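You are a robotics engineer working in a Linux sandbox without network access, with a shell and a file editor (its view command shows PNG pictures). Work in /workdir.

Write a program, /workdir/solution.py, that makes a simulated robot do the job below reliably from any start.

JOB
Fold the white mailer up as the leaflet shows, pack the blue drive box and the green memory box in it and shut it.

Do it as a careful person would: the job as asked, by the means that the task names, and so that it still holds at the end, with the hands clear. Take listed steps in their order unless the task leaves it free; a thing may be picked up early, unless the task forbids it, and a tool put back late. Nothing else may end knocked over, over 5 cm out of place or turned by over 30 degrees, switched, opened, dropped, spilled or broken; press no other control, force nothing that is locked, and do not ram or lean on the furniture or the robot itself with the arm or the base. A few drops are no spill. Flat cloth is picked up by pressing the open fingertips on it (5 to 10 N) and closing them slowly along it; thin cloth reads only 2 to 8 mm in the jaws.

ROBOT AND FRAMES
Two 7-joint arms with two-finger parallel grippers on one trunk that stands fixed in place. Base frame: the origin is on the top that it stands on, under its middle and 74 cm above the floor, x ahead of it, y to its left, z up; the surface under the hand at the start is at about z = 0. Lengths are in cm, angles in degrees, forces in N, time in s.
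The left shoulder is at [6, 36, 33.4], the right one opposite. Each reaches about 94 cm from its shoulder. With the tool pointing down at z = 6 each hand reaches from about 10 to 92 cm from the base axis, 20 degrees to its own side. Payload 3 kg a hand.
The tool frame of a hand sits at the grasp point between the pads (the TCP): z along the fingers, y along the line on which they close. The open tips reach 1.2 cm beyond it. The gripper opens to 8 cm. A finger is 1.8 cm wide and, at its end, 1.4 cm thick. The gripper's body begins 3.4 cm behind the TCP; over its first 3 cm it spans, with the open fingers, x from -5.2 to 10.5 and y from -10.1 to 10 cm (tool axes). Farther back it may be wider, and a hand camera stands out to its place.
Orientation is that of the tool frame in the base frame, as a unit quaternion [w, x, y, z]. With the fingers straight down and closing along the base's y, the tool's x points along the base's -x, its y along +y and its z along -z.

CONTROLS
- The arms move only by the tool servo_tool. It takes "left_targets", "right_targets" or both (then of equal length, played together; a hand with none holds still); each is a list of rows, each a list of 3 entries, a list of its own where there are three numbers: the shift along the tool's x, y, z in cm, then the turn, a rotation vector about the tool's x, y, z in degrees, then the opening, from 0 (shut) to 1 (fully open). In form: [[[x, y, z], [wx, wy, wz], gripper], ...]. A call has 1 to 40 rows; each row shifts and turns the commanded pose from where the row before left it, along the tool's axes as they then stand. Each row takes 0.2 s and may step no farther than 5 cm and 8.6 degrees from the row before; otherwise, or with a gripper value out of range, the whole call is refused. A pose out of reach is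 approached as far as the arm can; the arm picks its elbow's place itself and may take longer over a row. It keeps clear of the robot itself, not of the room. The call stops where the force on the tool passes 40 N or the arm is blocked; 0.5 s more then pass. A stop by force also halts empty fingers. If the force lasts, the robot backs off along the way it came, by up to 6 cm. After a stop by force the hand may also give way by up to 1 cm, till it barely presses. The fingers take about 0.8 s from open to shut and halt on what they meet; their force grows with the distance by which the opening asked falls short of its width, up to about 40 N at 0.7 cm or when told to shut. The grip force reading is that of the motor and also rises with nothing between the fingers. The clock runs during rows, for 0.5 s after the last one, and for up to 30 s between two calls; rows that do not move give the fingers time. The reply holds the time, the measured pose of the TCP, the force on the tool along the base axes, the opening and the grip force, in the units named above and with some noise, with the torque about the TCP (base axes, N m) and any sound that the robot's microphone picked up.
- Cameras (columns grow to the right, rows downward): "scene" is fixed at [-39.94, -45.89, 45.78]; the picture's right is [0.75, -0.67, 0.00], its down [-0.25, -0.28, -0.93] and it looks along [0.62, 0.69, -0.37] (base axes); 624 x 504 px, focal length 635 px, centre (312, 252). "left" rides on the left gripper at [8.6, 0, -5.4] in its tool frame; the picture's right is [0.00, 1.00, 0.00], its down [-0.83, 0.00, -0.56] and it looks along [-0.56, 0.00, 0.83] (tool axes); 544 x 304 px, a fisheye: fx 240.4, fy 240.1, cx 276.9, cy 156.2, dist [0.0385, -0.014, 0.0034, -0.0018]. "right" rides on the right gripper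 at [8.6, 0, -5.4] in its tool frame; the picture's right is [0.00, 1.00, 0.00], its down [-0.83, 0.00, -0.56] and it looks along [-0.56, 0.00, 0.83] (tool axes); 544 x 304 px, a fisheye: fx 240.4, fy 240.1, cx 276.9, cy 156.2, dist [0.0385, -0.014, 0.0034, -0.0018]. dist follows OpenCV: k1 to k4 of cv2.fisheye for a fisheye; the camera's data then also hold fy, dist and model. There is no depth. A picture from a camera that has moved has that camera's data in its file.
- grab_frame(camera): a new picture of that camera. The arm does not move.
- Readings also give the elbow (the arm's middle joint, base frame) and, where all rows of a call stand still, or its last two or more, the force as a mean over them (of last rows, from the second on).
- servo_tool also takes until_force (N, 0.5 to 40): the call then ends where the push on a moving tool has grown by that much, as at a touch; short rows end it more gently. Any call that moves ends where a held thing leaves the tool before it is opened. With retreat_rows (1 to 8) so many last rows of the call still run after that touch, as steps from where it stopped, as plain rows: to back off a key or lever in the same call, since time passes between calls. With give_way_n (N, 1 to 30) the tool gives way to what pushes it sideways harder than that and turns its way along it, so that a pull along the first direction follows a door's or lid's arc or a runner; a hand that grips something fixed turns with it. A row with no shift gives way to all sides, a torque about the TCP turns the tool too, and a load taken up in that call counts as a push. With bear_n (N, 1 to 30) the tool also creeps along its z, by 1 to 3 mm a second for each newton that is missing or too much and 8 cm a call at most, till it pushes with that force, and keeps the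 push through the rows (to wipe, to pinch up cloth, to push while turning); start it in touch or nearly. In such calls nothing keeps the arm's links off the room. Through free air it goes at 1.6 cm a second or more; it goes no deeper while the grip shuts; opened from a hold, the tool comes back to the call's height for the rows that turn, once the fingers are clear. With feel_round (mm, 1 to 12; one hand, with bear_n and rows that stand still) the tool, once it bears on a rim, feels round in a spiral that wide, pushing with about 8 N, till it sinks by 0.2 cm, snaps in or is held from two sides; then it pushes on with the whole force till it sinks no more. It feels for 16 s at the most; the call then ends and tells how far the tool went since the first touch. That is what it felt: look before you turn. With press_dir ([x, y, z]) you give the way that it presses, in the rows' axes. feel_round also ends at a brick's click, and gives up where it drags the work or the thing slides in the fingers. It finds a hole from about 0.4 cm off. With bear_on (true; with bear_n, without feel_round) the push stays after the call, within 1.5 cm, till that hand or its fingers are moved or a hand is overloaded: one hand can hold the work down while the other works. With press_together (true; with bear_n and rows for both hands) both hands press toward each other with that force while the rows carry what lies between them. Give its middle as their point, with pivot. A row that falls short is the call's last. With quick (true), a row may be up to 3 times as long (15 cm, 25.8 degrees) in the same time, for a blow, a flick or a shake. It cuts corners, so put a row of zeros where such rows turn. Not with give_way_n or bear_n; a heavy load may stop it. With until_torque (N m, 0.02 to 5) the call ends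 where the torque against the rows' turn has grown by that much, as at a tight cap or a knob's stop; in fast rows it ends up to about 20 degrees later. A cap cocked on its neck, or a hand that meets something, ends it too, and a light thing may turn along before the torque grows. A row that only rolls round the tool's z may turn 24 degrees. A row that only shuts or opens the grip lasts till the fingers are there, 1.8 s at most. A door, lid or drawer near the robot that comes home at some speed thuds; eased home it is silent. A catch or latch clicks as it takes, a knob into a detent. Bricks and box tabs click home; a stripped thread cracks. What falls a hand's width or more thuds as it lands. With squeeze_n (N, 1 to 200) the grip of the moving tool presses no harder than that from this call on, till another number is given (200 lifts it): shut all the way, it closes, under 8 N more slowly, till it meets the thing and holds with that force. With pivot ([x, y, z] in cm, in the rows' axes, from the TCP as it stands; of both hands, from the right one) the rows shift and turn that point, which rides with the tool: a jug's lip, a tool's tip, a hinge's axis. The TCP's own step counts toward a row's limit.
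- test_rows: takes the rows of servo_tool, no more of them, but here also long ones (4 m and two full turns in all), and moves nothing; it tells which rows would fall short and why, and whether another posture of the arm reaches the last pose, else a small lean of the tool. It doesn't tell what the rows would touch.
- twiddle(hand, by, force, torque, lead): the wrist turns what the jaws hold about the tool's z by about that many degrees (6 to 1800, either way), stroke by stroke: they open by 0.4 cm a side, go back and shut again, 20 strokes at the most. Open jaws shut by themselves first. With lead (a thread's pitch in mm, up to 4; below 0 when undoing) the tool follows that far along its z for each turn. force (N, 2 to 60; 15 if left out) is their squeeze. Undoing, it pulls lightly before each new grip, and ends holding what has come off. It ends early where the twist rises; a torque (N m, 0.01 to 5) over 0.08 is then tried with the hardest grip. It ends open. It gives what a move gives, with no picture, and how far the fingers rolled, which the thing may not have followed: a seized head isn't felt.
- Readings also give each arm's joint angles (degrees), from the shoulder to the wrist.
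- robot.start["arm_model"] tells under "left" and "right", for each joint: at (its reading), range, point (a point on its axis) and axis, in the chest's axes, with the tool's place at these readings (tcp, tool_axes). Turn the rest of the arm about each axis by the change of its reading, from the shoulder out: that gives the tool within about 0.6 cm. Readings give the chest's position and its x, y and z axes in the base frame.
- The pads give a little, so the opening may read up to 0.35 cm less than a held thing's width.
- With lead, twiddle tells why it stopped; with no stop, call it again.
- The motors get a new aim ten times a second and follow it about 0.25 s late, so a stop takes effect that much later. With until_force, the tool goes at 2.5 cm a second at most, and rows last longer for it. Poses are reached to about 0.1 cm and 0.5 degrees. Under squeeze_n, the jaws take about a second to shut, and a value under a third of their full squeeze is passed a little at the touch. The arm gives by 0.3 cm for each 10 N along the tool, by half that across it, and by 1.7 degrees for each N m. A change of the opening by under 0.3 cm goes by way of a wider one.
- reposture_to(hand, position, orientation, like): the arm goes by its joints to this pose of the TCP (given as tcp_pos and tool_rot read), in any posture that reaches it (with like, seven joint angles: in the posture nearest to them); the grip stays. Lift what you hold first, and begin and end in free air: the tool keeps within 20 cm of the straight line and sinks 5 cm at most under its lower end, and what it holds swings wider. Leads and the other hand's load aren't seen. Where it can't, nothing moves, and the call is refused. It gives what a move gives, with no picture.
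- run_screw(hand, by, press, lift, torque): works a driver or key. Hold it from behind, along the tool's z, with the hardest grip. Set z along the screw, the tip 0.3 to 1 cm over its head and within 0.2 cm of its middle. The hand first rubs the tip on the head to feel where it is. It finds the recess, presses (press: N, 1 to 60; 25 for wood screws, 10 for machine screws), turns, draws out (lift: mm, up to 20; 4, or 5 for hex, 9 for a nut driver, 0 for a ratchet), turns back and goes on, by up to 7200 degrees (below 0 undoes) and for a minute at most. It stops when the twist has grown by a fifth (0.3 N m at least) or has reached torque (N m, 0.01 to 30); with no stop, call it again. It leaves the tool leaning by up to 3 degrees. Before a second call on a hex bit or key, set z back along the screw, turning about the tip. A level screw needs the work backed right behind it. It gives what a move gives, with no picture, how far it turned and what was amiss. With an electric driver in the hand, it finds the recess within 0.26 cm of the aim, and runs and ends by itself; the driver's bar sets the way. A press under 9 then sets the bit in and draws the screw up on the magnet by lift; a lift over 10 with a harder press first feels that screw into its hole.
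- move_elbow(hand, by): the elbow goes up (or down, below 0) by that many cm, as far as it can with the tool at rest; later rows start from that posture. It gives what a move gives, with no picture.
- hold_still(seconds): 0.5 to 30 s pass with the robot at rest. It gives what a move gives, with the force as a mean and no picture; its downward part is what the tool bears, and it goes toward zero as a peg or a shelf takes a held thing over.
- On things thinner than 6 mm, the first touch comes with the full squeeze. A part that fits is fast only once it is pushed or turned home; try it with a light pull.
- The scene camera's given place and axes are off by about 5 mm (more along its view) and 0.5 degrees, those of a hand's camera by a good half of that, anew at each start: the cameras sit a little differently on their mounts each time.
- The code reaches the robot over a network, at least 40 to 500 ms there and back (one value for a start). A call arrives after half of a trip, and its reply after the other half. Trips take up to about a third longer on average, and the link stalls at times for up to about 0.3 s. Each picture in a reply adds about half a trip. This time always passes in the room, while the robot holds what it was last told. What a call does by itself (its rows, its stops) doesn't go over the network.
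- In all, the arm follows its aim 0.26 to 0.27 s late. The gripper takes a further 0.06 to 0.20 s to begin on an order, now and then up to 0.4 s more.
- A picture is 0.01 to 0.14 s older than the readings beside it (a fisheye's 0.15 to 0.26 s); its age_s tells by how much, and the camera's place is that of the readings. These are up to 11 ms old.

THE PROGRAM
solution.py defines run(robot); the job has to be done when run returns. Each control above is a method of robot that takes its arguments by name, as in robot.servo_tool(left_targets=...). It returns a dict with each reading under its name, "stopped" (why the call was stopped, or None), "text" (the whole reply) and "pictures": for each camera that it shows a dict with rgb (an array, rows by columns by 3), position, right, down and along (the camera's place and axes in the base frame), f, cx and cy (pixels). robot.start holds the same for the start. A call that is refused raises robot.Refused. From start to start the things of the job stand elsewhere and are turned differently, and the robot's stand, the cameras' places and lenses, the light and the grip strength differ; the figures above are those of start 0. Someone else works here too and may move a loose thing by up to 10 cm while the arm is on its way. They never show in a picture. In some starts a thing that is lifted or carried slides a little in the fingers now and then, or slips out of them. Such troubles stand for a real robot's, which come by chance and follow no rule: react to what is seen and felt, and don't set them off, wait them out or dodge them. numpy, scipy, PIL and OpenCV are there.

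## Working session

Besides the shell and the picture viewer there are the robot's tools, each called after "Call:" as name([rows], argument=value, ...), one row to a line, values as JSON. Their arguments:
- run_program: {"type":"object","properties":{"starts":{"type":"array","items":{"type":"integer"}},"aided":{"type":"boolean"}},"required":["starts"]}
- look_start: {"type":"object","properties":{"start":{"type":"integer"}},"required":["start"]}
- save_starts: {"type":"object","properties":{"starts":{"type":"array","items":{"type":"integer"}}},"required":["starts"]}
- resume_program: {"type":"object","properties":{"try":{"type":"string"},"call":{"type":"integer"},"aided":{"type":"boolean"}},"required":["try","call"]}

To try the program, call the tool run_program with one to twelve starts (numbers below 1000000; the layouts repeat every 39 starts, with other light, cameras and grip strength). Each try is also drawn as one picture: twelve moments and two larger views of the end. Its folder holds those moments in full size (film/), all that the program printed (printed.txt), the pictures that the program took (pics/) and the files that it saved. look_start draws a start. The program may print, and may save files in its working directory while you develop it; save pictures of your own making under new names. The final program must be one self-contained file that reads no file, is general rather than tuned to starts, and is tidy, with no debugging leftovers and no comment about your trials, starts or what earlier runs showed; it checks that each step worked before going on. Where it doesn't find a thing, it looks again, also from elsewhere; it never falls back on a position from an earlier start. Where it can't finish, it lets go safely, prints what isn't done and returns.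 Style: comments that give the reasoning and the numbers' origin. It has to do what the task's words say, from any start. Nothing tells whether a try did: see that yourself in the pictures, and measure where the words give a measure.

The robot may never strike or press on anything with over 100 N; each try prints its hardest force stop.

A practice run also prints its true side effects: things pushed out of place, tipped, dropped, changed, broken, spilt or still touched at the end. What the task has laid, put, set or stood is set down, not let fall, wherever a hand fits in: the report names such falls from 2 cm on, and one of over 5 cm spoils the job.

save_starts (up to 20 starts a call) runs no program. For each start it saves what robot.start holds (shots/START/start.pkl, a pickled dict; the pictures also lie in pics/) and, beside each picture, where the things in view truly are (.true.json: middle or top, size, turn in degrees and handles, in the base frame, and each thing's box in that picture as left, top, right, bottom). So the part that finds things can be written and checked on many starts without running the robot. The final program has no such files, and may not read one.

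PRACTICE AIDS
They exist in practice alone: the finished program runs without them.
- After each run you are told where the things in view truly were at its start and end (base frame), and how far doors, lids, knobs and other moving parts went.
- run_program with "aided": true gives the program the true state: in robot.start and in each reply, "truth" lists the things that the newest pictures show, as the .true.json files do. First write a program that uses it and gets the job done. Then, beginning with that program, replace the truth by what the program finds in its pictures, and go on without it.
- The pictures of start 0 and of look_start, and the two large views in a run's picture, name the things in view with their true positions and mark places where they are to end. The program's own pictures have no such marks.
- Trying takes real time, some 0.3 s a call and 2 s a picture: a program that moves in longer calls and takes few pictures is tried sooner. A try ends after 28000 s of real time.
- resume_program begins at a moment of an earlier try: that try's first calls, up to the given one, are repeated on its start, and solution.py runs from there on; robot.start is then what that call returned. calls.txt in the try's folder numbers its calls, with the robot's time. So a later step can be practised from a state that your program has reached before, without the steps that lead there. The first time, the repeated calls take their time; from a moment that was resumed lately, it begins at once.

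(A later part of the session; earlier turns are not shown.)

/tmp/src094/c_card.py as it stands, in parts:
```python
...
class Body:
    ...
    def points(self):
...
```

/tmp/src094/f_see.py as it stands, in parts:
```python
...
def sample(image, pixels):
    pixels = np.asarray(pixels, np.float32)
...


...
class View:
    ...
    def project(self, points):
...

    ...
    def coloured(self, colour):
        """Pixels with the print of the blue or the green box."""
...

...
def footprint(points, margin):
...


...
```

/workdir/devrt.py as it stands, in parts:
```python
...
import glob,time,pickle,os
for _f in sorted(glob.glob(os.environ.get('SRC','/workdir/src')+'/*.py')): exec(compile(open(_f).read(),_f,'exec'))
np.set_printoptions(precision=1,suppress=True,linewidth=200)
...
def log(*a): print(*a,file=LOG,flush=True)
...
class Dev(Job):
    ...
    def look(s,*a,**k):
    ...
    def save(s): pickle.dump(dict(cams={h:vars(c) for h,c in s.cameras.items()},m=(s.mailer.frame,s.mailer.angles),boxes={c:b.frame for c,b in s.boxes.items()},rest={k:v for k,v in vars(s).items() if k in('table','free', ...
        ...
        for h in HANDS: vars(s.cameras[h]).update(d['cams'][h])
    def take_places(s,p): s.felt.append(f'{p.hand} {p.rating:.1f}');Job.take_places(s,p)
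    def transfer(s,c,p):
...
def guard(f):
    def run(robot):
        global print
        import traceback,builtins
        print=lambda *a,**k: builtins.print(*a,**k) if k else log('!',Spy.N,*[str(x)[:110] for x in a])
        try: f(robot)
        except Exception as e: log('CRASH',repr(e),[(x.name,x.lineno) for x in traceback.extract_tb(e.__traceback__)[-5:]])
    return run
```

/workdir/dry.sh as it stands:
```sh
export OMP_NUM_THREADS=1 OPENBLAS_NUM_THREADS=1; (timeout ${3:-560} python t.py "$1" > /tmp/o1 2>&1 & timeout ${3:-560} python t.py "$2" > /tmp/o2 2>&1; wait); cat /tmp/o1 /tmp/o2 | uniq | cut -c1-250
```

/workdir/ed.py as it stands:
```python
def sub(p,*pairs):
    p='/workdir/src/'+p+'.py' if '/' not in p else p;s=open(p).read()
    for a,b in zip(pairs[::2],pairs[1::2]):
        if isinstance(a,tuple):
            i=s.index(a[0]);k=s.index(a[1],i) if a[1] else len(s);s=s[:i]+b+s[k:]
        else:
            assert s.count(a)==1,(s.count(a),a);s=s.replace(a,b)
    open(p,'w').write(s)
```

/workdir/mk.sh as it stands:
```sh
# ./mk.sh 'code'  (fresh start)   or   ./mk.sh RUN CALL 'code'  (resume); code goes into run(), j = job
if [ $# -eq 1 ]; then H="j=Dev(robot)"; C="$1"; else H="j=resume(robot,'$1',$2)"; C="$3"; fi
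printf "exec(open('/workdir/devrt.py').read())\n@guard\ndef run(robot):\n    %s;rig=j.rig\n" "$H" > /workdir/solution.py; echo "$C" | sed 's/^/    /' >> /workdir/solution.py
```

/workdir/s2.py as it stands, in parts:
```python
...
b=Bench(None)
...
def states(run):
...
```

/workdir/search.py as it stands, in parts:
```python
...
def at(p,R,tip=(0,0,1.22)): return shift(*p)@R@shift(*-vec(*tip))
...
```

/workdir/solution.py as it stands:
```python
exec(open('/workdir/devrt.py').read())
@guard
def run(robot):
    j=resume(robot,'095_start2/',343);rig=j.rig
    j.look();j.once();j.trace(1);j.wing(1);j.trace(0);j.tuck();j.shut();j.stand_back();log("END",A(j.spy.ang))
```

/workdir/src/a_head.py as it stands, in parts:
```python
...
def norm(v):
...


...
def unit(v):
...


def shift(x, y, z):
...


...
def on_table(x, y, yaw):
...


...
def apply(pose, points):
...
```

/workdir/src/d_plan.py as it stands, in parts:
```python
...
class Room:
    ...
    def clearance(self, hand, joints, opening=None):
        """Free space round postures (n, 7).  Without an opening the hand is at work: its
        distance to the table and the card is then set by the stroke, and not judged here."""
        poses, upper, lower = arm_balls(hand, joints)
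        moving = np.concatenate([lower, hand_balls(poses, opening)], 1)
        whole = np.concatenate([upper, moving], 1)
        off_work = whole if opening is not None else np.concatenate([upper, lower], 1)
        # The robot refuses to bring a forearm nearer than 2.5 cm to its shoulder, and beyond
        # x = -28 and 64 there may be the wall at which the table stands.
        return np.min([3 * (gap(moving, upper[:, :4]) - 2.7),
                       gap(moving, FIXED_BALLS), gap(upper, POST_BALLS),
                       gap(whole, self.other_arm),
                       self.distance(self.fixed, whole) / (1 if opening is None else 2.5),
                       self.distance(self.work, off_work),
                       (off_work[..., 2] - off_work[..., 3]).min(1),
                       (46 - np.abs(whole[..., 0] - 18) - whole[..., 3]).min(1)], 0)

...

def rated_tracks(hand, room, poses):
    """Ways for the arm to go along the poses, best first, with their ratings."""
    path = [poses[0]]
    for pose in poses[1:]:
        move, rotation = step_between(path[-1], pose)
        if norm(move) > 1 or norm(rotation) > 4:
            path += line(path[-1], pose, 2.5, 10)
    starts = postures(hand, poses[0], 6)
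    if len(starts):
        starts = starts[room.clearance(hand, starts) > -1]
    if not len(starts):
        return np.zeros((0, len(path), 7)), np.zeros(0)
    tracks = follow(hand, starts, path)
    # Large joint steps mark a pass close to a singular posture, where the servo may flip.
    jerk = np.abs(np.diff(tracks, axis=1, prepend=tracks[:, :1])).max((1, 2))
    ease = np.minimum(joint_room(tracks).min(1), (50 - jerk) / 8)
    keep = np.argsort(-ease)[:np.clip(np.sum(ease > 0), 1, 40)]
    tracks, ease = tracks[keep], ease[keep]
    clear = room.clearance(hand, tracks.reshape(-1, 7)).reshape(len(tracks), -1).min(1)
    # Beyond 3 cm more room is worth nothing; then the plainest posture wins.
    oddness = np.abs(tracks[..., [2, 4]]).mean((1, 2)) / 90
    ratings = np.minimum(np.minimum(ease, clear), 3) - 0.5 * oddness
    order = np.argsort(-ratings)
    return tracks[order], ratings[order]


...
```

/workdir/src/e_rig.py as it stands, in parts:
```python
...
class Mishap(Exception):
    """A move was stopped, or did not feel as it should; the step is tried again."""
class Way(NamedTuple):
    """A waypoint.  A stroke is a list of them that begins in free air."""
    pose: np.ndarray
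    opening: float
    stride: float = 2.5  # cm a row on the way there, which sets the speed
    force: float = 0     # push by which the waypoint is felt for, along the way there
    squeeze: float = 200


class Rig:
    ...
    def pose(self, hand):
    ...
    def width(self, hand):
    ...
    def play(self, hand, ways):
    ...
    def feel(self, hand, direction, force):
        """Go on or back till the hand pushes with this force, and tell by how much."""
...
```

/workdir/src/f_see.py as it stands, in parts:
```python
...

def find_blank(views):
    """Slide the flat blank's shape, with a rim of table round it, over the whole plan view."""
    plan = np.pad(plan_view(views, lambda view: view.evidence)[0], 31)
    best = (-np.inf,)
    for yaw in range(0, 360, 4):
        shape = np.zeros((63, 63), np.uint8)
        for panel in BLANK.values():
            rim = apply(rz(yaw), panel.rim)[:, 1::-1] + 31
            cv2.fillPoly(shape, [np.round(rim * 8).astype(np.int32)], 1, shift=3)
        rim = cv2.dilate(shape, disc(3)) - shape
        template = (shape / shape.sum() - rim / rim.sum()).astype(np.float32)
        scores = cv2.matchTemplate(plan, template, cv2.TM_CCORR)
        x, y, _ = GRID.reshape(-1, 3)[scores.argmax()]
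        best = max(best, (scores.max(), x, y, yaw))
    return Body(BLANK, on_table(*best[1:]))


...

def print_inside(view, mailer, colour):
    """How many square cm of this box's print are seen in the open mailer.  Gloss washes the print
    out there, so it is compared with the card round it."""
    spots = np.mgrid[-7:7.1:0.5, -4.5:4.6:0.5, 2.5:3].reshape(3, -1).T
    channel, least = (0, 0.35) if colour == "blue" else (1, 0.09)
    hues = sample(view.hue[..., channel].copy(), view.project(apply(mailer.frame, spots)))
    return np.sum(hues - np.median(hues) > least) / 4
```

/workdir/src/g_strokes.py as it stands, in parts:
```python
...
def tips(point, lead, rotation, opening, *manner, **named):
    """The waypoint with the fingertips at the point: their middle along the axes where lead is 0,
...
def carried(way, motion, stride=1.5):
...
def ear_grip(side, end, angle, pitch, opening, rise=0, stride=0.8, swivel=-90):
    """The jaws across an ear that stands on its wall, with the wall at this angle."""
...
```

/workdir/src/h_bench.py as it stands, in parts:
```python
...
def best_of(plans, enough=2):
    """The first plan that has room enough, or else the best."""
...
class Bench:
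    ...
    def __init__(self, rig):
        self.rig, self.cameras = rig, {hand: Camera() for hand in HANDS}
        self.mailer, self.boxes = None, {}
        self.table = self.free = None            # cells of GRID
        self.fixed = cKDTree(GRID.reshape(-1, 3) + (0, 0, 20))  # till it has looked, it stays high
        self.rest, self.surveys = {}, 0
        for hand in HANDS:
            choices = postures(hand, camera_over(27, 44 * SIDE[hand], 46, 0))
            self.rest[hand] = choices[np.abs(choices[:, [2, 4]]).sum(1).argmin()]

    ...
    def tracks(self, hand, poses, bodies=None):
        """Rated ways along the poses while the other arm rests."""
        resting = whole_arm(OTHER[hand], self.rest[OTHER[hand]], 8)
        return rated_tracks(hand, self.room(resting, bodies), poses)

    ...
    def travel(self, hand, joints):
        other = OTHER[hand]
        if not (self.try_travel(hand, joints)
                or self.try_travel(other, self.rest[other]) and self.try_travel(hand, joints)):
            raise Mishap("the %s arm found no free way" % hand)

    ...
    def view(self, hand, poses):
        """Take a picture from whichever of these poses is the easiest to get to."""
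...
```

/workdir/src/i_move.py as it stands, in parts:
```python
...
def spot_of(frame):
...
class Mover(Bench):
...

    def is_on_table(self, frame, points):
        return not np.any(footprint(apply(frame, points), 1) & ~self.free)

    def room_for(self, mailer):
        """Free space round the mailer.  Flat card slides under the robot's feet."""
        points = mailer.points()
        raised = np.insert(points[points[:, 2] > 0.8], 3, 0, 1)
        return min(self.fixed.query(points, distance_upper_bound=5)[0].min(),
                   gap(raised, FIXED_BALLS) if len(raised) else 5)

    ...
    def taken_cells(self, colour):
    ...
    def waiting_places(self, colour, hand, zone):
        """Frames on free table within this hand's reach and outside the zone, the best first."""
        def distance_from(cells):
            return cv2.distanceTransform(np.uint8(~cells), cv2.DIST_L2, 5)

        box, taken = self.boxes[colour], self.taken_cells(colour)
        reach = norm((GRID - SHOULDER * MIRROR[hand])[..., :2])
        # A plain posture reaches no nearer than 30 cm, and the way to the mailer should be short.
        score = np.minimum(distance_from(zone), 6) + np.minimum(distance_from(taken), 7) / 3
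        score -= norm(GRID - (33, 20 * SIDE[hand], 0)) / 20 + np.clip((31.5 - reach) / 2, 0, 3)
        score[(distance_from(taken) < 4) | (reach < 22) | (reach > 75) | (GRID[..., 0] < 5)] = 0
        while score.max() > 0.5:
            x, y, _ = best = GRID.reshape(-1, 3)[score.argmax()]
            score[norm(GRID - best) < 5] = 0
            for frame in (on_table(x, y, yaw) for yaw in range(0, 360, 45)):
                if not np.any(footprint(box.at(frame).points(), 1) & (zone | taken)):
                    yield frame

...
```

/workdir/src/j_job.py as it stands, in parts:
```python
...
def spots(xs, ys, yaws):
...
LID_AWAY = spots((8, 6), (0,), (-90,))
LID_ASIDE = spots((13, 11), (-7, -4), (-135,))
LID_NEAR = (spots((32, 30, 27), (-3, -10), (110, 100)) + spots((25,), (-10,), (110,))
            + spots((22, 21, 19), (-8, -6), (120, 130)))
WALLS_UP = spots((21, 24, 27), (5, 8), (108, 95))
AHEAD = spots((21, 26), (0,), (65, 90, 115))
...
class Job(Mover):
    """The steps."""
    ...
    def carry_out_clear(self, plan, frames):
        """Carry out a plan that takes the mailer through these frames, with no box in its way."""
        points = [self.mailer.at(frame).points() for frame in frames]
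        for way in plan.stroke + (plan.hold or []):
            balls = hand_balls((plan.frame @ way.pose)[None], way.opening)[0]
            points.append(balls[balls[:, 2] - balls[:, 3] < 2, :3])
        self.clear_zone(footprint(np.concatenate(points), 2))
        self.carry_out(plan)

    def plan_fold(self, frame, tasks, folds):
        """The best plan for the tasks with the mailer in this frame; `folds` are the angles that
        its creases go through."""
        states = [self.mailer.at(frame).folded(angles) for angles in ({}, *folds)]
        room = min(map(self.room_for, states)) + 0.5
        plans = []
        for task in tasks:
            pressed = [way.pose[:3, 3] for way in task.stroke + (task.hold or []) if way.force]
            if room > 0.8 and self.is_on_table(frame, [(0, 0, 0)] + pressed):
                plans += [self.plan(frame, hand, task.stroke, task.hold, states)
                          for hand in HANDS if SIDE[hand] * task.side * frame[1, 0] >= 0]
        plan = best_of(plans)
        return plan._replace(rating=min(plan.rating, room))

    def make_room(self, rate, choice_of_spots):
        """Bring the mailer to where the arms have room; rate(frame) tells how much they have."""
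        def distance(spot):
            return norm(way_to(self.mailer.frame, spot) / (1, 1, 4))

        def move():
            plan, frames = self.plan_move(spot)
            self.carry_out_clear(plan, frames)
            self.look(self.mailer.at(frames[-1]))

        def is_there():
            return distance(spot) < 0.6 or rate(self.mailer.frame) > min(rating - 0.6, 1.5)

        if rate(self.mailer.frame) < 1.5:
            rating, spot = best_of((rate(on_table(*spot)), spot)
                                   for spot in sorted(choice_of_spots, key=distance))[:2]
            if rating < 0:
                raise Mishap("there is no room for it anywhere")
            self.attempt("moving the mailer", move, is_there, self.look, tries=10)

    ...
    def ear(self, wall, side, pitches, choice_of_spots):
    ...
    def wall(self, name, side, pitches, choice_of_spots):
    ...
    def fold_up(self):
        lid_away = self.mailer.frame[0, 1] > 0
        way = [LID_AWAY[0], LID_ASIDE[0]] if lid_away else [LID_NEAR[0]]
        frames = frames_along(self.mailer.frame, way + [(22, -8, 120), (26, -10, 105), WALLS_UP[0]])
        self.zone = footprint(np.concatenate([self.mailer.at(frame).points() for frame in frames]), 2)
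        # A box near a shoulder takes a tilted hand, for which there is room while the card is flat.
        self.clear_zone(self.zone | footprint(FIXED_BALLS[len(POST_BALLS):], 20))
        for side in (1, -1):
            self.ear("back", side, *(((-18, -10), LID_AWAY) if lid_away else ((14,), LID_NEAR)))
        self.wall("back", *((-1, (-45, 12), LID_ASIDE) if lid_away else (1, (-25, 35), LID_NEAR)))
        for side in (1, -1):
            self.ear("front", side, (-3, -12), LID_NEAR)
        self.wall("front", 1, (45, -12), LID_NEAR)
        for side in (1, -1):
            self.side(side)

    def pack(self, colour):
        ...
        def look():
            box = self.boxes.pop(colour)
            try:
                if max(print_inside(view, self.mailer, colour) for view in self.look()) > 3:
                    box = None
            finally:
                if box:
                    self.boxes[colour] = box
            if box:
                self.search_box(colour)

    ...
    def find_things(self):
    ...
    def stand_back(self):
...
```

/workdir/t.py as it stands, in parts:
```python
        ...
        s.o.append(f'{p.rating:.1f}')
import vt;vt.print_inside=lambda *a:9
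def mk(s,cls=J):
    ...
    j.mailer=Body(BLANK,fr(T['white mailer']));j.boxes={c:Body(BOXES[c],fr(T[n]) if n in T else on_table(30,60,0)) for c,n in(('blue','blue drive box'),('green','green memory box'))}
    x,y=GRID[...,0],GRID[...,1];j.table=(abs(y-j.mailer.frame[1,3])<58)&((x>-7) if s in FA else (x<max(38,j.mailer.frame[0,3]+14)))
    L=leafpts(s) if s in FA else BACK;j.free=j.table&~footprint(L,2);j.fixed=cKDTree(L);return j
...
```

View /tmp/a.png

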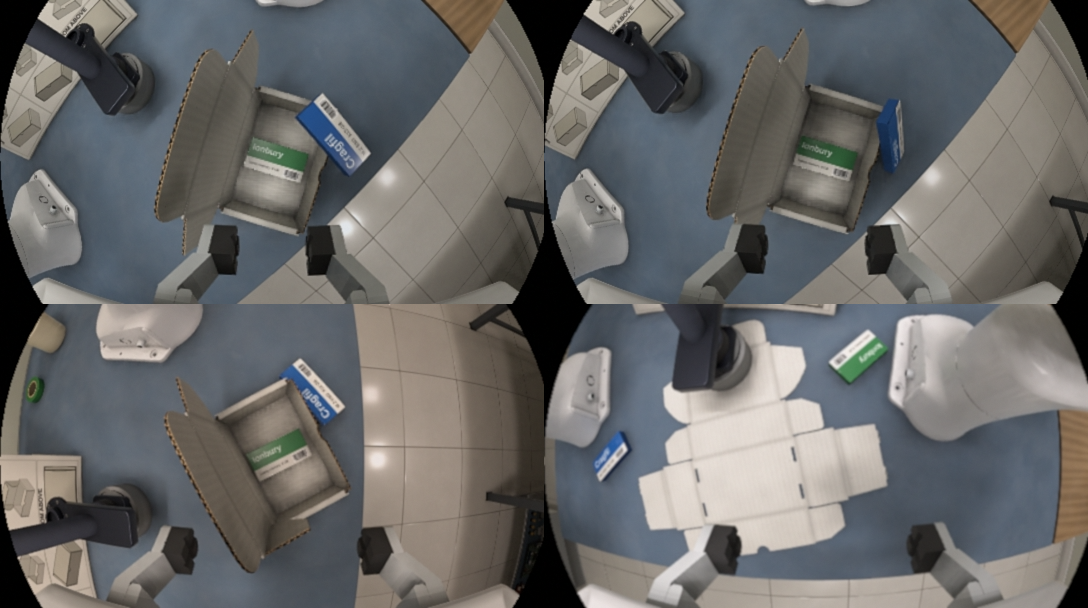

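```bash
cd /workdir && cat > /tmp/e.py <<'E'
import sys;sys.path.insert(0,'/workdir')
from ed import sub
sub('e_rig','    squeeze: float = 200\n','    squeeze: float = 30  # a full squeeze on card can set off the 40 N stop\n')
sub('d_plan','gap(moving, FIXED_BALLS), gap(upper, POST_BALLS),','gap(moving, FIXED_BALLS), gap(upper, POST_BALLS) - 2.5,',
'''        # The robot refuses to bring a forearm nearer than 2.5 cm to its shoulder, and beyond
        # x = -28 and 64 there may be the wall at which the table stands.''','''        # The robot refuses to bring a forearm nearer than 2.5 cm to its shoulder, or an upper arm
        # to the post.  Beyond x = -28 and 64 there may be the wall at which the table stands.''',
'def rated_tracks(hand, room, poses):\n    """Ways for the arm to go along the poses, best first, with their ratings."""',
'def rated_tracks(hand, room, poses, shunned):\n    """Ways for the arm to go along the poses, best first, with their ratings.  Those that begin\n    near a shunned posture are marked down."""',
'    order = np.argsort(-ratings)','''    for posture in shunned:
        ratings -= np.abs(tracks[:, 0] - posture)[:, :6].max(1) < 12
    order = np.argsort(-ratings)''')
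sub('h_bench','self.room(resting, bodies), poses)','self.room(resting, bodies), poses, self.shunned[hand])',
'        self.rest, self.surveys = {}, 0\n','        self.shunned = {hand: [] for hand in HANDS}  # postures to which no way was found\n        self.rest, self.surveys = {}, 0\n',
'            raise Mishap("the %s arm found no free way" % hand)','            self.shunned[hand].append(np.atleast_2d(joints)[0])\n            raise Mishap("the %s arm found no free way" % hand)')
sub('f_see','def find_blank','''def distance_from(cells):
    return cv2.distanceTransform(np.uint8(~cells), cv2.DIST_L2, 5)


def find_blank''',
('def print_inside',''),'''def lies_inside(view, mailer, colour):
    """Whether 3 square cm of this box's print are seen in the open mailer, and none beyond its rim.
    Gloss washes the print out in there, so it is compared with the card round it."""
    def seen(image, spots):
        return sample(np.float32(image), view.project(apply(mailer.frame, spots)))

    channel, least = (0, 0.35) if colour == "blue" else (1, 0.09)
    hues = seen(view.hue[..., channel], np.mgrid[-7:7.1:0.5, -4.5:4.6:0.5, 2.5:3].reshape(3, -1).T)
    rim = np.mgrid[-10:11, -8:7, 6.2:7].reshape(3, -1).T
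    rim = rim[(np.abs(rim[:, 0]) > 8.5) | (rim[:, 1] < -6.5)]
    return np.sum(hues - np.median(hues) > least) > 12 and seen(view.coloured(colour), rim).sum() < 2


''')
sub('i_move',('    def is_on_table','    def room_for'),'''    def table_round(self, frame, points):
        """How much bare table there is round these points."""
        return distance_from(~self.free)[footprint(apply(frame, points), 0)].min() - 0.7

    def is_on_table(self, frame, points):
        return self.table_round(frame, points) > 0.5

''',('        def distance_from(cells)','        box, taken = self.boxes[colour], self.taken_cells(colour)'),'')
sub('j_job',('        room = min(map(self.room_for','    def make_room'),'''        round_mailer = min(map(self.room_for, states)) + 0.5
        plans = []
        for task, hand in product(tasks, HANDS):
            pressed = [way.pose[:3, 3] for way in task.stroke + (task.hold or []) if way.force]
            room = min(round_mailer, self.table_round(frame, [(0, 0, 0)] + pressed))
            if room > 0.2 and SIDE[hand] * task.side * frame[1, 0] >= 0:
                plan = self.plan(frame, hand, task.stroke, task.hold, states)
                plans.append(plan._replace(rating=min(plan.rating, room)))
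        return best_of(plans)

''',
'        points = [self.mailer.at(frame).points() for frame in frames]\n        for way in plan.stroke + (plan.hold or []):','        points = [self.mailer.at(frame).points() for frame in frames]\n        for way in (plan.stroke or []) + (plan.hold or []):',
'max(print_inside(view, self.mailer, colour) for view in self.look()) > 3','any(lies_inside(view, self.mailer, colour) for view in self.look())',
('        for side in (1, -1):\n            self.ear("back"','        self.wall("front"'),'''        if lid_away:  # only with its lid raised is the blank short enough to be turned round
            for side in (1, -1):
                self.ear("back", side, (-18, -10), LID_AWAY)
            self.wall("back", -1, (-45, 12), LID_ASIDE)
            for side in (1, -1):
                self.ear("front", side, (-3, -12), LID_NEAR)
        else:
            for side in (1, -1):
                self.ear("back", side, (14,), FLAT_NEAR)
            for side in (1, -1):
                self.ear("front", side, (-3, -12), FLAT_NEAR)
            self.wall("back", 1, (-25, 35), LID_NEAR)
''','WALLS_UP = ','FLAT_NEAR = LID_NEAR + spots((25, 22), (0, -4), (90, 105))\nWALLS_UP = ')
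sub('/workdir/t.py','vt.print_inside=lambda *a:9','vt.lies_inside=lambda *a:True',"    x,y=GRID","    if s==32: j.boxes['green']=j.boxes['green'].at(on_table(0,22,133))\n    x,y=GRID")
sub('/workdir/devrt.py',"    def take_places","    def find_things(s): Job.find_things(s);s.save();log(s.spy.n,'found',*[spot_of(b.frame).round() for b in(s.mailer,*s.boxes.values())])\n    def take_places")
open('/workdir/src/k_run.py','w').write('''def run(robot):
    job = Job(Rig(robot))
    steps = [("find the things", job.find_things), ("fold the mailer", job.fold_up),
             ("pack the two boxes", job.pack_both), ("shut the mailer", job.close_up)]
    try:
        while steps:
            steps[0][1]()
            print("Done:", steps.pop(0)[0])
    except Unfinished as failure:
        print("Gave up on %s.  Not done: %s." % (failure, ", ".join(name for name, _ in steps)))
    try:
        job.stand_back()
    except Mishap as mishap:
        print("The hands could not draw fully back:", mishap)
''')
E
python3 /tmp/e.py; cat > build.sh <<'E'
cat src/*.py > solution.py; cp solution.py final.py; python3 -m pyflakes solution.py 2>/dev/null; python3 -c "import ast;ast.parse(open('solution.py').read())"; awk 'length>110' solution.py | wc -l
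E
tail -c 120 src/j_job.py | od -c | tail -3; sh dry.sh "(32,1,7,9,11)" "(6,10,12,13,14)"
```

```text
0000140                   s   e   l   f   .   r   e   t   i   r   e   (
0000160   h   a   n   d   )  \n  \n  \n
0000170
32 <drag1.4 [ 6. 20.]><gl42 31,55><drag2.6 [ 29. -24.]><br15 31,28>m.m.m.m.m....m..<gl0><br0>m.m...  18s
1 <gr15 36,-46><br30 33,28>....m..m...m.<gr0z17><br0>m.m...  12s
7 <gl30 33,53><br15 32,29>m.m.m.m.m..m..m..<gl0!!!!!!><br0>m.m...  19s
9 <br30 33,-53><gl30 35,25>.m.m..m..m..m..<gr0><br0>m.m...  21s
11 <gl42 35,27><br30 32,-53>.m.m.m.m..m..m..<gr0><br0>m.m...  10s
6 <gl30 32,54><br30 34,-47>m.m.m.m.m....m..<gl0><br0>m.m...  15s
10 <gl15 34,25><br30 32,-54>m.<gl0 34,46>m.m.m.m....m..<gl0z26><br0>m.m...  36s
12 <gl42 34,25><br30 31,-55>m.<gl0 34,43>m.m.m.m....m..<gl0z26><br0>m.m...  13s
13 <bl0 34,49><gl15 24,63>m...m.m....m..<gl0><bl0>m.m...  10s
14 <gl15 37,22><br30 37,-42>.m...m..m...m.<gl0><br0>m.m...  23s
```

```bash
cd /workdir && sh build.sh && wc -l solution.py && tail -16 solution.py
```

```text
1
2006 solution.py


def run(robot):
    job = Job(Rig(robot))
    steps = [("find the things", job.find_things), ("fold the mailer", job.fold_up),
             ("pack the two boxes", job.pack_both), ("shut the mailer", job.close_up)]
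    try:
        while steps:
            steps[0][1]()
            print("Done:", steps.pop(0)[0])
    except Unfinished as failure:
        print("Gave up on %s.  Not done: %s." % (failure, ", ".join(name for name, _ in steps)))
    try:
        job.stand_back()
    except Mishap as mishap:
        print("The hands could not draw fully back:", mishap)
```

Call:
run_program(starts=[71,45,43,48])

```text
start 71: the program ran to its end; ended at 590 s after 236 calls; force stops 0; side effects: none; picture: runs/097_start71/film.png
truly, at the start (base frame, cm): white mailer middle [19.7, 4.5, 0.2], turned 102.0 degrees; blue drive box middle [15.4, -24.5, 0.8], turned 125.0 degrees; white mailer inside top [19.4, 4.4, 0.3], turned 102.0 degrees; green memory box middle [0.0, 22.0, 0.8], turned -47.0 degrees; white mailer left front ear middle [30.0, -4.5, 0.2], turned to -0.0 degrees (shut 90.0, open 0.0); white mailer right front ear middle [25.6, 16.8, 0.2], turned to -0.0 degrees (shut 90.0, open 0.0)
truly, at the end (base frame, cm): white mailer middle [28.3, -12.4, 0.2], turned 90.0 degrees; white mailer inside top [27.9, -12.4, 0.3], turned 90.0 degrees; green memory box middle [31.0, 27.6, 0.8], turned -91.0 degrees; white mailer left inner wall middle [28.4, -30.7, 0.2], turned to 0.4 degrees (shut 90.0, open 0.0); white mailer left lid wing middle [14.5, -22.3, 7.5], turned to 0.2 degrees (shut 90.0, open 0.0); white mailer left wall top middle [28.4, -27.5, 0.2], turned to -0.5 degrees (shut 90.0, open 0.0); white mailer left back ear middle [22.4, -21.3, 3.8], turned to 80.0 degrees (shut 90.0, open 0.0); white mailer left front ear middle [36.6, -21.2, 2.5], turned to 81.4 degrees (shut 90.0, open 0.0); white mailer left outer wall middle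 [28.4, -24.2, 0.2], turned to 0.0 degrees (shut 90.0, open 0.0)
truly, parts that move: white mailer left front ear turns from 90 (shut) to 0 (open) degrees: -0 at the start, -0 to 143 on the way, 81.4 at the end; white mailer right front ear turns from 90 (shut) to 0 (open) degrees: -0 at the start, -0 to 144.2 on the way, 52.4 at the end; white mailer right outer wall turns from 90 (shut) to 0 (open) degrees: -0 at the start, -0 to 49.3 on the way, 21.8 at the end; white mailer right wall top turns from 90 (shut) to 0 (open) degrees: 0 at the start, 0 to 19.6 on the way, 6.6 at the end; white mailer right inner wall turns from 90 (shut) to 0 (open) degrees: 0 at the start, 0 to 10.7 on the way, 0.3 at the end; white mailer right back ear turns from 90 (shut) to 0 (open) degrees: 0 at the start, 0 to 142.8 on the way, 81.3 at the end; white mailer front wall turns from 90 (shut) to 0 (open) degrees: 0 at the start, -0.3 to 0.1 on the way, -0 at the end; white mailer back wall turns from 90 (shut) to 0 (open) degrees: -0 at the start, -0.1 to 88.9 on the way, 41.1 at the end
Done: find the things
setting the green box aside: the right arm found no free way
Gave up on moving the mailer.  Not done: fold the mailer, pack the two boxes, shut the mailer.

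start 45: the program ran to its end; ended at 543 s after 190 calls; force stops 0; side effects: none; picture: runs/097_start45/film.png
truly, at the start (base frame, cm): white mailer middle [19.0, 1.6, 0.2], turned 76.0 degrees; blue drive box middle [25.8, -23.5, 0.8], turned -108.0 degrees; white mailer inside top [18.6, 1.7, 0.3], turned 76.0 degrees; green memory box middle [25.4, 30.7, 0.8], turned 142.0 degrees
truly, at the end (base frame, cm): white mailer middle [28.1, -12.4, 0.2], turned 90.0 degrees; blue drive box middle [6.9, 64.9, 0.8], turned 0.0 degrees; white mailer inside top [27.7, -12.4, 0.3], turned 90.0 degrees; white mailer left inner wall middle [28.1, -30.7, 0.2], turned to 0.6 degrees (shut 90.0, open 0.0); white mailer left wall top middle [28.1, -27.5, 0.2], turned to -0.6 degrees (shut 90.0, open 0.0); white mailer left lid wing middle [14.1, -22.3, 7.4], turned to 0.2 degrees (shut 90.0, open 0.0); white mailer left back ear middle [22.0, -21.2, 3.8], turned to 81.9 degrees (shut 90.0, open 0.0); white mailer left front ear middle [36.3, -21.2, 2.5], turned to 81.8 degrees (shut 90.0, open 0.0); white mailer left outer wall middle [28.1, -24.2, 0.2], turned to -0.1 degrees (shut 90.0, open 0.0)
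truly, parts that move: white mailer right inner wall turns from 90 (shut) to 0 (open) degrees: 0 at the start, 0 to 12.9 on the way, 0.5 at the end; white mailer right wall top turns from 90 (shut) to 0 (open) degrees: 0 at the start, 0 to 20.5 on the way, 7.5 at the end; white mailer right outer wall turns from 90 (shut) to 0 (open) degrees: -0 at the start, -0 to 47.5 on the way, 21.1 at the end; white mailer right back ear turns from 90 (shut) to 0 (open) degrees: 0 at the start, 0 to 142.4 on the way, 81.2 at the end; white mailer right front ear turns from 90 (shut) to 0 (open) degrees: -0 at the start, -0 to 144.8 on the way, 52.8 at the end; white mailer right lid wing turns from 90 (shut) to 0 (open) degrees: 0 at the start, 0 to 0.1 on the way, 0.1 at the end; white mailer back wall turns from 90 (shut) to 0 (open) degrees: -0 at the start, -0.1 to 87.2 on the way, 40.2 at the end; white mailer front wall turns from 90 (shut) to 0 (open) degrees: 0 at the start, -0.3 to 0.2 on the way, 0 at the end
Done: find the things
Gave up on moving the mailer.  Not done: fold the mailer, pack the two boxes, shut the mailer.

start 43: the program crashed; ended at 758 s after 280 calls; force stops 0; side effects: none; picture: runs/097_start43/film.png
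truly, at the start (base frame, cm): white mailer middle [8.1, -15.8, 0.2], turned -90.0 degrees; blue drive box middle [23.2, 14.7, 0.8], turned 58.0 degrees; white mailer inside top [8.5, -15.8, 0.3], turned -90.0 degrees; green memory box middle [25.0, -37.7, 0.8], turned 111.0 degrees; mailer leaflet middle [52.1, -8.4, 13.3], turned -91.0 degrees; mug middle [63.0, -55.0, 4.8], turned -50.0 degrees; insulating tape middle [66.0, -41.0, 1.0], turned -90.0 degrees; white mailer right lid wing middle [24.6, -25.7, 0.2], turned to 0.0 degrees (shut 90.0, open 0.0); white mailer tuck flap middle [32.4, -15.9, 0.2], turned to -0.0 degrees (shut 90.0, open 0.0); white mailer right back ear middle [16.2, -26.7, 0.2], turned to 0.0 degrees (shut 90.0, open 0.0); white mailer lid middle [24.6, -15.8, 0.2], turned to -0.0 degrees (shut 90.0, open 0.0); white mailer right inner wall middle [8.0, -34.1, 0.2], turned to 0.0 degrees (shut 90.0, open 0.0); white mailer right wall top middle [8.0, -30.8, 0.2], turned to 0.0 degrees (shut 90.0, open 0.0)
truly, at the end (base frame, cm): white mailer middle [27.2, 5.2, 0.2], turned 95.0 degrees; blue drive box middle [36.0, 21.0, 0.8], turned -90.0 degrees; white mailer inside top [26.8, 5.1, 0.3], turned 95.0 degrees; green memory box middle [26.8, 5.1, 1.1], turned -175.0 degrees; white mailer tuck flap middle [19.7, 4.5, 19.0], turned to -0.0 degrees (shut 90.0, open 0.0); white mailer lid middle [20.6, 4.6, 11.2], turned to -0.2 degrees (shut 90.0, open 0.0); white mailer right lid wing middle [19.8, 14.4, 11.3], turned to 0.2 degrees (shut 90.0, open 0.0); white mailer right wall top middle [26.5, 13.7, 6.1], turned to 89.3 degrees (shut 90.0, open 0.0); white mailer left lid wing middle [21.4, -5.2, 11.3], turned to -0.7 degrees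 (shut 90.0, open 0.0); white mailer right inner wall middle [26.5, 13.3, 3.2], turned to 90.0 degrees (shut 90.0, open 0.0); white mailer left wall top middle [27.9, -3.3, 6.1], turned to 86.7 degrees (shut 90.0, open 0.0); white mailer right outer wall middle [26.5, 14.0, 3.1], turned to 89.5 degrees (shut 90.0, open 0.0); white mailer back wall middle [21.5, 4.7, 3.1], turned to 83.8 degrees (shut 90.0, open 0.0); white mailer front wall middle [32.9, 5.6, 3.1], turned to 83.7 degrees (shut 90.0, open 0.0); white mailer left inner wall middle [27.9, -3.0, 3.2], turned to 92.6 degrees (shut 90.0, open 0.0); white mailer left back ear middle [24.6, -3.6, 3.2], turned to 89.4 degrees (shut 90.0, open 0.0)
truly, parts that move: white mailer right lid wing turns from 90 (shut) to 0 (open) degrees: 0 at the start, 0 to 0.2 on the way, 0.2 at the end; white mailer tuck flap turns from 90 (shut) to 0 (open) degrees: -0 at the start, -0 to -0 on the way, -0 at the end; white mailer right back ear turns from 90 (shut) to 0 (open) degrees: 0 at the start, 0 to 143.1 on the way, 89.4 at the end; white mailer lid turns from 90 (shut) to 0 (open) degrees: -0 at the start, -0.8 to 0.1 on the way, -0.2 at the end; white mailer right inner wall turns from 90 (shut) to 0 (open) degrees: 0 at the start, 0 to 101.4 on the way, 90 at the end; white mailer right wall top turns from 90 (shut) to 0 (open) degrees: 0 at the start, 0 to 90.9 on the way, 89.3 at the end; white mailer left inner wall turns from 90 (shut) to 0 (open) degrees: 0 at the start, 0 to 109.2 on the way, 92.6 at the end; white mailer left wall top turns from 90 (shut) to 0 (open) degrees: 0 at the start, -0.6 to 90.8 on the way, 86.7 at the end
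Done: find the things
setting the blue box aside: the box has been moved
Done: fold the mailer
Traceback (most recent call last):
  File "solution.py", line 1999, in run
    steps[0][1]()
    ~~~~~~~~~~~^^
  File "solution.py", line 1979, in pack_both
    self.pack(colour)
    ~~~~~~~~~^^^^^^^^
  File "solution.py", line 1943, in pack
    self.attempt("packing the %s box" % colour, step, lambda: colour not in self.boxes, look, tries=10)
    ~~~~~~~~~~~~^^^^^^^^^^^^^^^^^^^^^^^^^^^^^^^^^^^^^^^^^^^^^^^^^^^^^^^^^^^^^^^^^^^^^^^^^^^^^^^^^^^^^^^
  File "solution.py", line 1780, in attempt
    step()
    ~~~~^^
  File "solution.py", line 1926, in step
    look()
    ~~~~^^
  File "solution.py", line 1935, in look
    if any(lies_inside(view, self.mailer, colour) for view in self.look()):
                                                              ~~~~~~~~~^^
  File "solution.py", line 1430, in look
    self.spot_box(colour, views, 13)
    ~~~~~~~~~~~~~^^^^^^^^^^^^^^^^^^^
  File "solution.py", line 1411, in spot_box
    box = find_box(colour, views, others, self.free & near)
  File "solution.py", line 847, in find_box
    box, seen = refine(lambda values: box.moved(*values), (1, 1, 6), views, (0.8, 0.4))
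                ~~~~~~^^^^^^^^^^^^^^^^^^^^^^^^^^^^^^^^^^^^^^^^^^^^^^^^^^^^^^^^^^^^^^^^^
  File "solution.py", line 751, in refine
    miss = misses(values, matches)
  File "solution.py", line 746, in misses
    return np.concatenate(result)
           ~~~~~~~~~~~~~~^^^^^^^^
ValueError: need at least one array to concatenate

start 48: the program ran to its end; ended at 614 s after 199 calls; force stops 0; side effects: none; picture: runs/097_start48/film.png
truly, at the start (base frame, cm): white mailer middle [25.7, -4.4, 0.2], turned 88.0 degrees; blue drive box middle [28.4, -33.6, 0.8], turned 65.0 degrees; white mailer inside top [25.3, -4.4, 0.3], turned 88.0 degrees; green memory box middle [28.6, 28.8, 0.8], turned 47.0 degrees; white mailer left front ear middle [33.5, -15.6, 0.2], turned to -0.0 degrees (shut 90.0, open 0.0); white mailer left inner wall middle [25.0, -22.7, 0.2], turned to 0.0 degrees (shut 90.0, open 0.0); white mailer left wall top middle [25.2, -19.5, 0.2], turned to 0.0 degrees (shut 90.0, open 0.0); white mailer left outer wall middle [25.3, -16.2, 0.2], turned to -0.0 degrees (shut 90.0, open 0.0); white mailer front wall middle [34.1, -4.8, 0.2], turned to 0.0 degrees (shut 90.0, open 0.0); white mailer left back ear middle [17.1, -15.0, 0.2], turned to 0.0 degrees (shut 90.0, open 0.0); white mailer right front ear middle [34.4, 6.1, 0.2], turned to -0.0 degrees (shut 90.0, open 0.0); white mailer back wall middle [17.4, -4.1, 0.2], turned to -0.0 degrees (shut 90.0, open 0.0)
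truly, at the end (base frame, cm): white mailer middle [30.6, -4.7, 0.2], turned 102.0 degrees; blue drive box middle [39.1, -37.0, 0.8], turned -134.0 degrees; white mailer inside top [30.2, -4.8, 0.3], turned 102.0 degrees; green memory box middle [37.7, 22.9, 0.8], turned -180.0 degrees; white mailer left lid wing middle [19.1, -17.3, 7.4], turned to 0.0 degrees (shut 90.0, open 0.0); white mailer left inner wall middle [34.5, -22.6, 0.2], turned to 0.1 degrees (shut 90.0, open 0.0); white mailer left wall top middle [33.8, -19.4, 0.2], turned to -0.1 degrees (shut 90.0, open 0.0); white mailer left back ear middle [26.6, -14.6, 3.8], turned to 81.7 degrees (shut 90.0, open 0.0)
truly, parts that move: white mailer left front ear turns from 90 (shut) to 0 (open) degrees: -0 at the start, -0 to 144.3 on the way, 82.2 at the end; white mailer left inner wall turns from 90 (shut) to 0 (open) degrees: 0 at the start, 0 to 0.6 on the way, 0.1 at the end; white mailer left wall top turns from 90 (shut) to 0 (open) degrees: 0 at the start, -0.6 to 0 on the way, -0.1 at the end; white mailer left outer wall turns from 90 (shut) to 0 (open) degrees: -0 at the start, -0.1 to 0.6 on the way, 0 at the end; white mailer front wall turns from 90 (shut) to 0 (open) degrees: 0 at the start, 0 to 0.9 on the way, 0 at the end; white mailer left back ear turns from 90 (shut) to 0 (open) degrees: 0 at the start, 0 to 143.5 on the way, 81.7 at the end; white mailer right front ear turns from 90 (shut) to 0 (open) degrees: -0 at the start, -0 to 141.8 on the way, 47.2 at the end; white mailer back wall turns from 90 (shut) to 0 (open) degrees: -0 at the start, -0 to 86.7 on the way, 40.7 at the end
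Done: find the things
Gave up on moving the mailer.  Not done: fold the mailer, pack the two boxes, shut the mailer.
```

```bash
cd /workdir && cat > /tmp/e.py <<'E'
import sys;sys.path.insert(0,'/workdir')
from ed import sub
sub('f_see',('    if plan.max() < 0.12','    gains = []'),'''    x, y, _ = GRID.reshape(-1, 3)[plan.argmax()]
    views = sorted(views, key=lambda view: norm(view.stated[:3, 3] - (x, y, 0)))
    views = [view for view in views
             if sample(view.clear.astype(np.float32), view.project(vec(x, y, 1)[None]))[0]][:3]
    if plan.max() < 0.12 or not views:  # the coloured half of the top fills about half the window
        return None
''')
sub('j_job',('        if lid_away:  # only','        self.wall("front"'),'''        for side in (1, -1):
            self.ear("back", side, *(((-18, -10), LID_AWAY) if lid_away else ((14,), FLAT_NEAR)))
        # The hand that bends the back wall sweeps over the right front ear, so that ear waits.
        if lid_away:  # only with its lid raised is the blank short enough to be turned round
            self.wall("back", -1, (-45, 12), LID_ASIDE)
            self.ear("front", -1, (-3, -12), LID_NEAR)
        else:  # while the lid can slide under the post, the front ear is sure to be over the table
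            self.ear("front", -1, (-3, -12), FLAT_NEAR)
            self.wall("back", 1, (-25, 35), LID_NEAR)
        self.ear("front", 1, (-3, -12), LID_NEAR)
''')
sub('e_rig','can set off the 40 N stop\n','can set off the 40 N stop\n    grips: bool = False  # whether the jaws have to hold something by now\n',
'''            if way.force:
                self.play(hand, ways)
                direction = unit((frame @ (way.pose - before.pose))[:3, 3])
                frame, ways = shift(*self.feel(hand, direction, way.force)) @ frame, []
''','''            if way.force or way.grips:
                self.play(hand, ways)
                ways = []
            if way.force:
                direction = unit((frame @ (way.pose - before.pose))[:3, 3])
                frame = shift(*self.feel(hand, direction, way.force)) @ frame
            if way.grips and self.width(hand) < 0.1:
                raise Mishap("the %s hand closed on nothing" % hand)
''')
sub('g_strokes','stride=stride, force=0)\n','''stride=stride, force=0, grips=False)


def gripping(stroke):
    return stroke + [stroke[-1]._replace(grips=True)]
''',
('    return [ear_grip(side, end, angle, pitch, opening, rise, 1','def fold_wall'),'''    return gripping([ear_grip(side, end, angle, pitch, opening, rise, 1, swivel)
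                     for opening, rise in ((4.8, 4), (4.8, 0), (2.4, 0), (0, 0), (0, 0))])


''',
('    return [carried(tips((0, 0, z), (0, 0, 0), rotation, opening), wall)','def take_side'),'''    return gripping([carried(tips((0, 0, z), (0, 0, 0), rotation, opening), wall)
                     for z, opening in ((8.5, 3.2), (4.1, 3.2), (4.1, 0), (4.1, 0))])


''','stroke = [at(0, 8, 5), at(0, 2.4, 5), at(0, 2.4, 0), at(0, 2.4, 0)]','stroke = gripping([at(0, 8, 5), at(0, 2.4, 5), at(0, 2.4, 0), at(0, 2.4, 0)])')
sub('k_run','except Unfinished as failure:','except Exception as failure:  # whatever it is, the hands still let go and draw back')
E
python3 /tmp/e.py; cat > t2.py <<'E'
from s2 import *
W=[s[h+'_grip_width'] for r in('095_start1/','095_start2/','095_start0/') for s in states(r[:-1]) for h in HANDS if s[h+'_grip_width']<.5]
print(np.histogram(W,np.arange(-.1,.5,.04))[0])
E
python3 t2.py; ./mk.sh 'j.find_things();j.fold_up();j.pack_both();j.close_up();j.stand_back();log("END",A(j.spy.ang))'; cp solution.py full_dev.py; sh dry.sh "(0,6,4)" "(32,9,8)"
```

```text
[  0   0 482 113   6   7  11   0   9 120   0   1   0   0]
0 <bl30 37,45><gr15 45,-26>1.2m.m.m...<gr0 48,-20>m.m.m..<gr0><bl0z18>m.m.m..  25s
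6 <gl30 32,54><br30 34,-47>m.m.m.m.m....m..<gl0><br0>m.m...  15s
4 <bl15 41,22><gr42 38,-38>m..m.m...m..m..m<gr0z16><bl0>m.m.m..  51s
32 <drag1.4 [ 6. 20.]><gl42 31,55><drag2.6 [ 29. -24.]><br15 31,28>m.m.m.m.m....m..<gl0><br0>m.m...  17s
9 <br30 33,-53><gl30 35,25>.m.m.m.m..m..m..<gr0><br0>m.m...  22s
8 <bl15 35,23>mm0.70.71.0m.m..m.m.m.m..m<gr0><bl0z18>mmm.m0.4m.m..  34s
```

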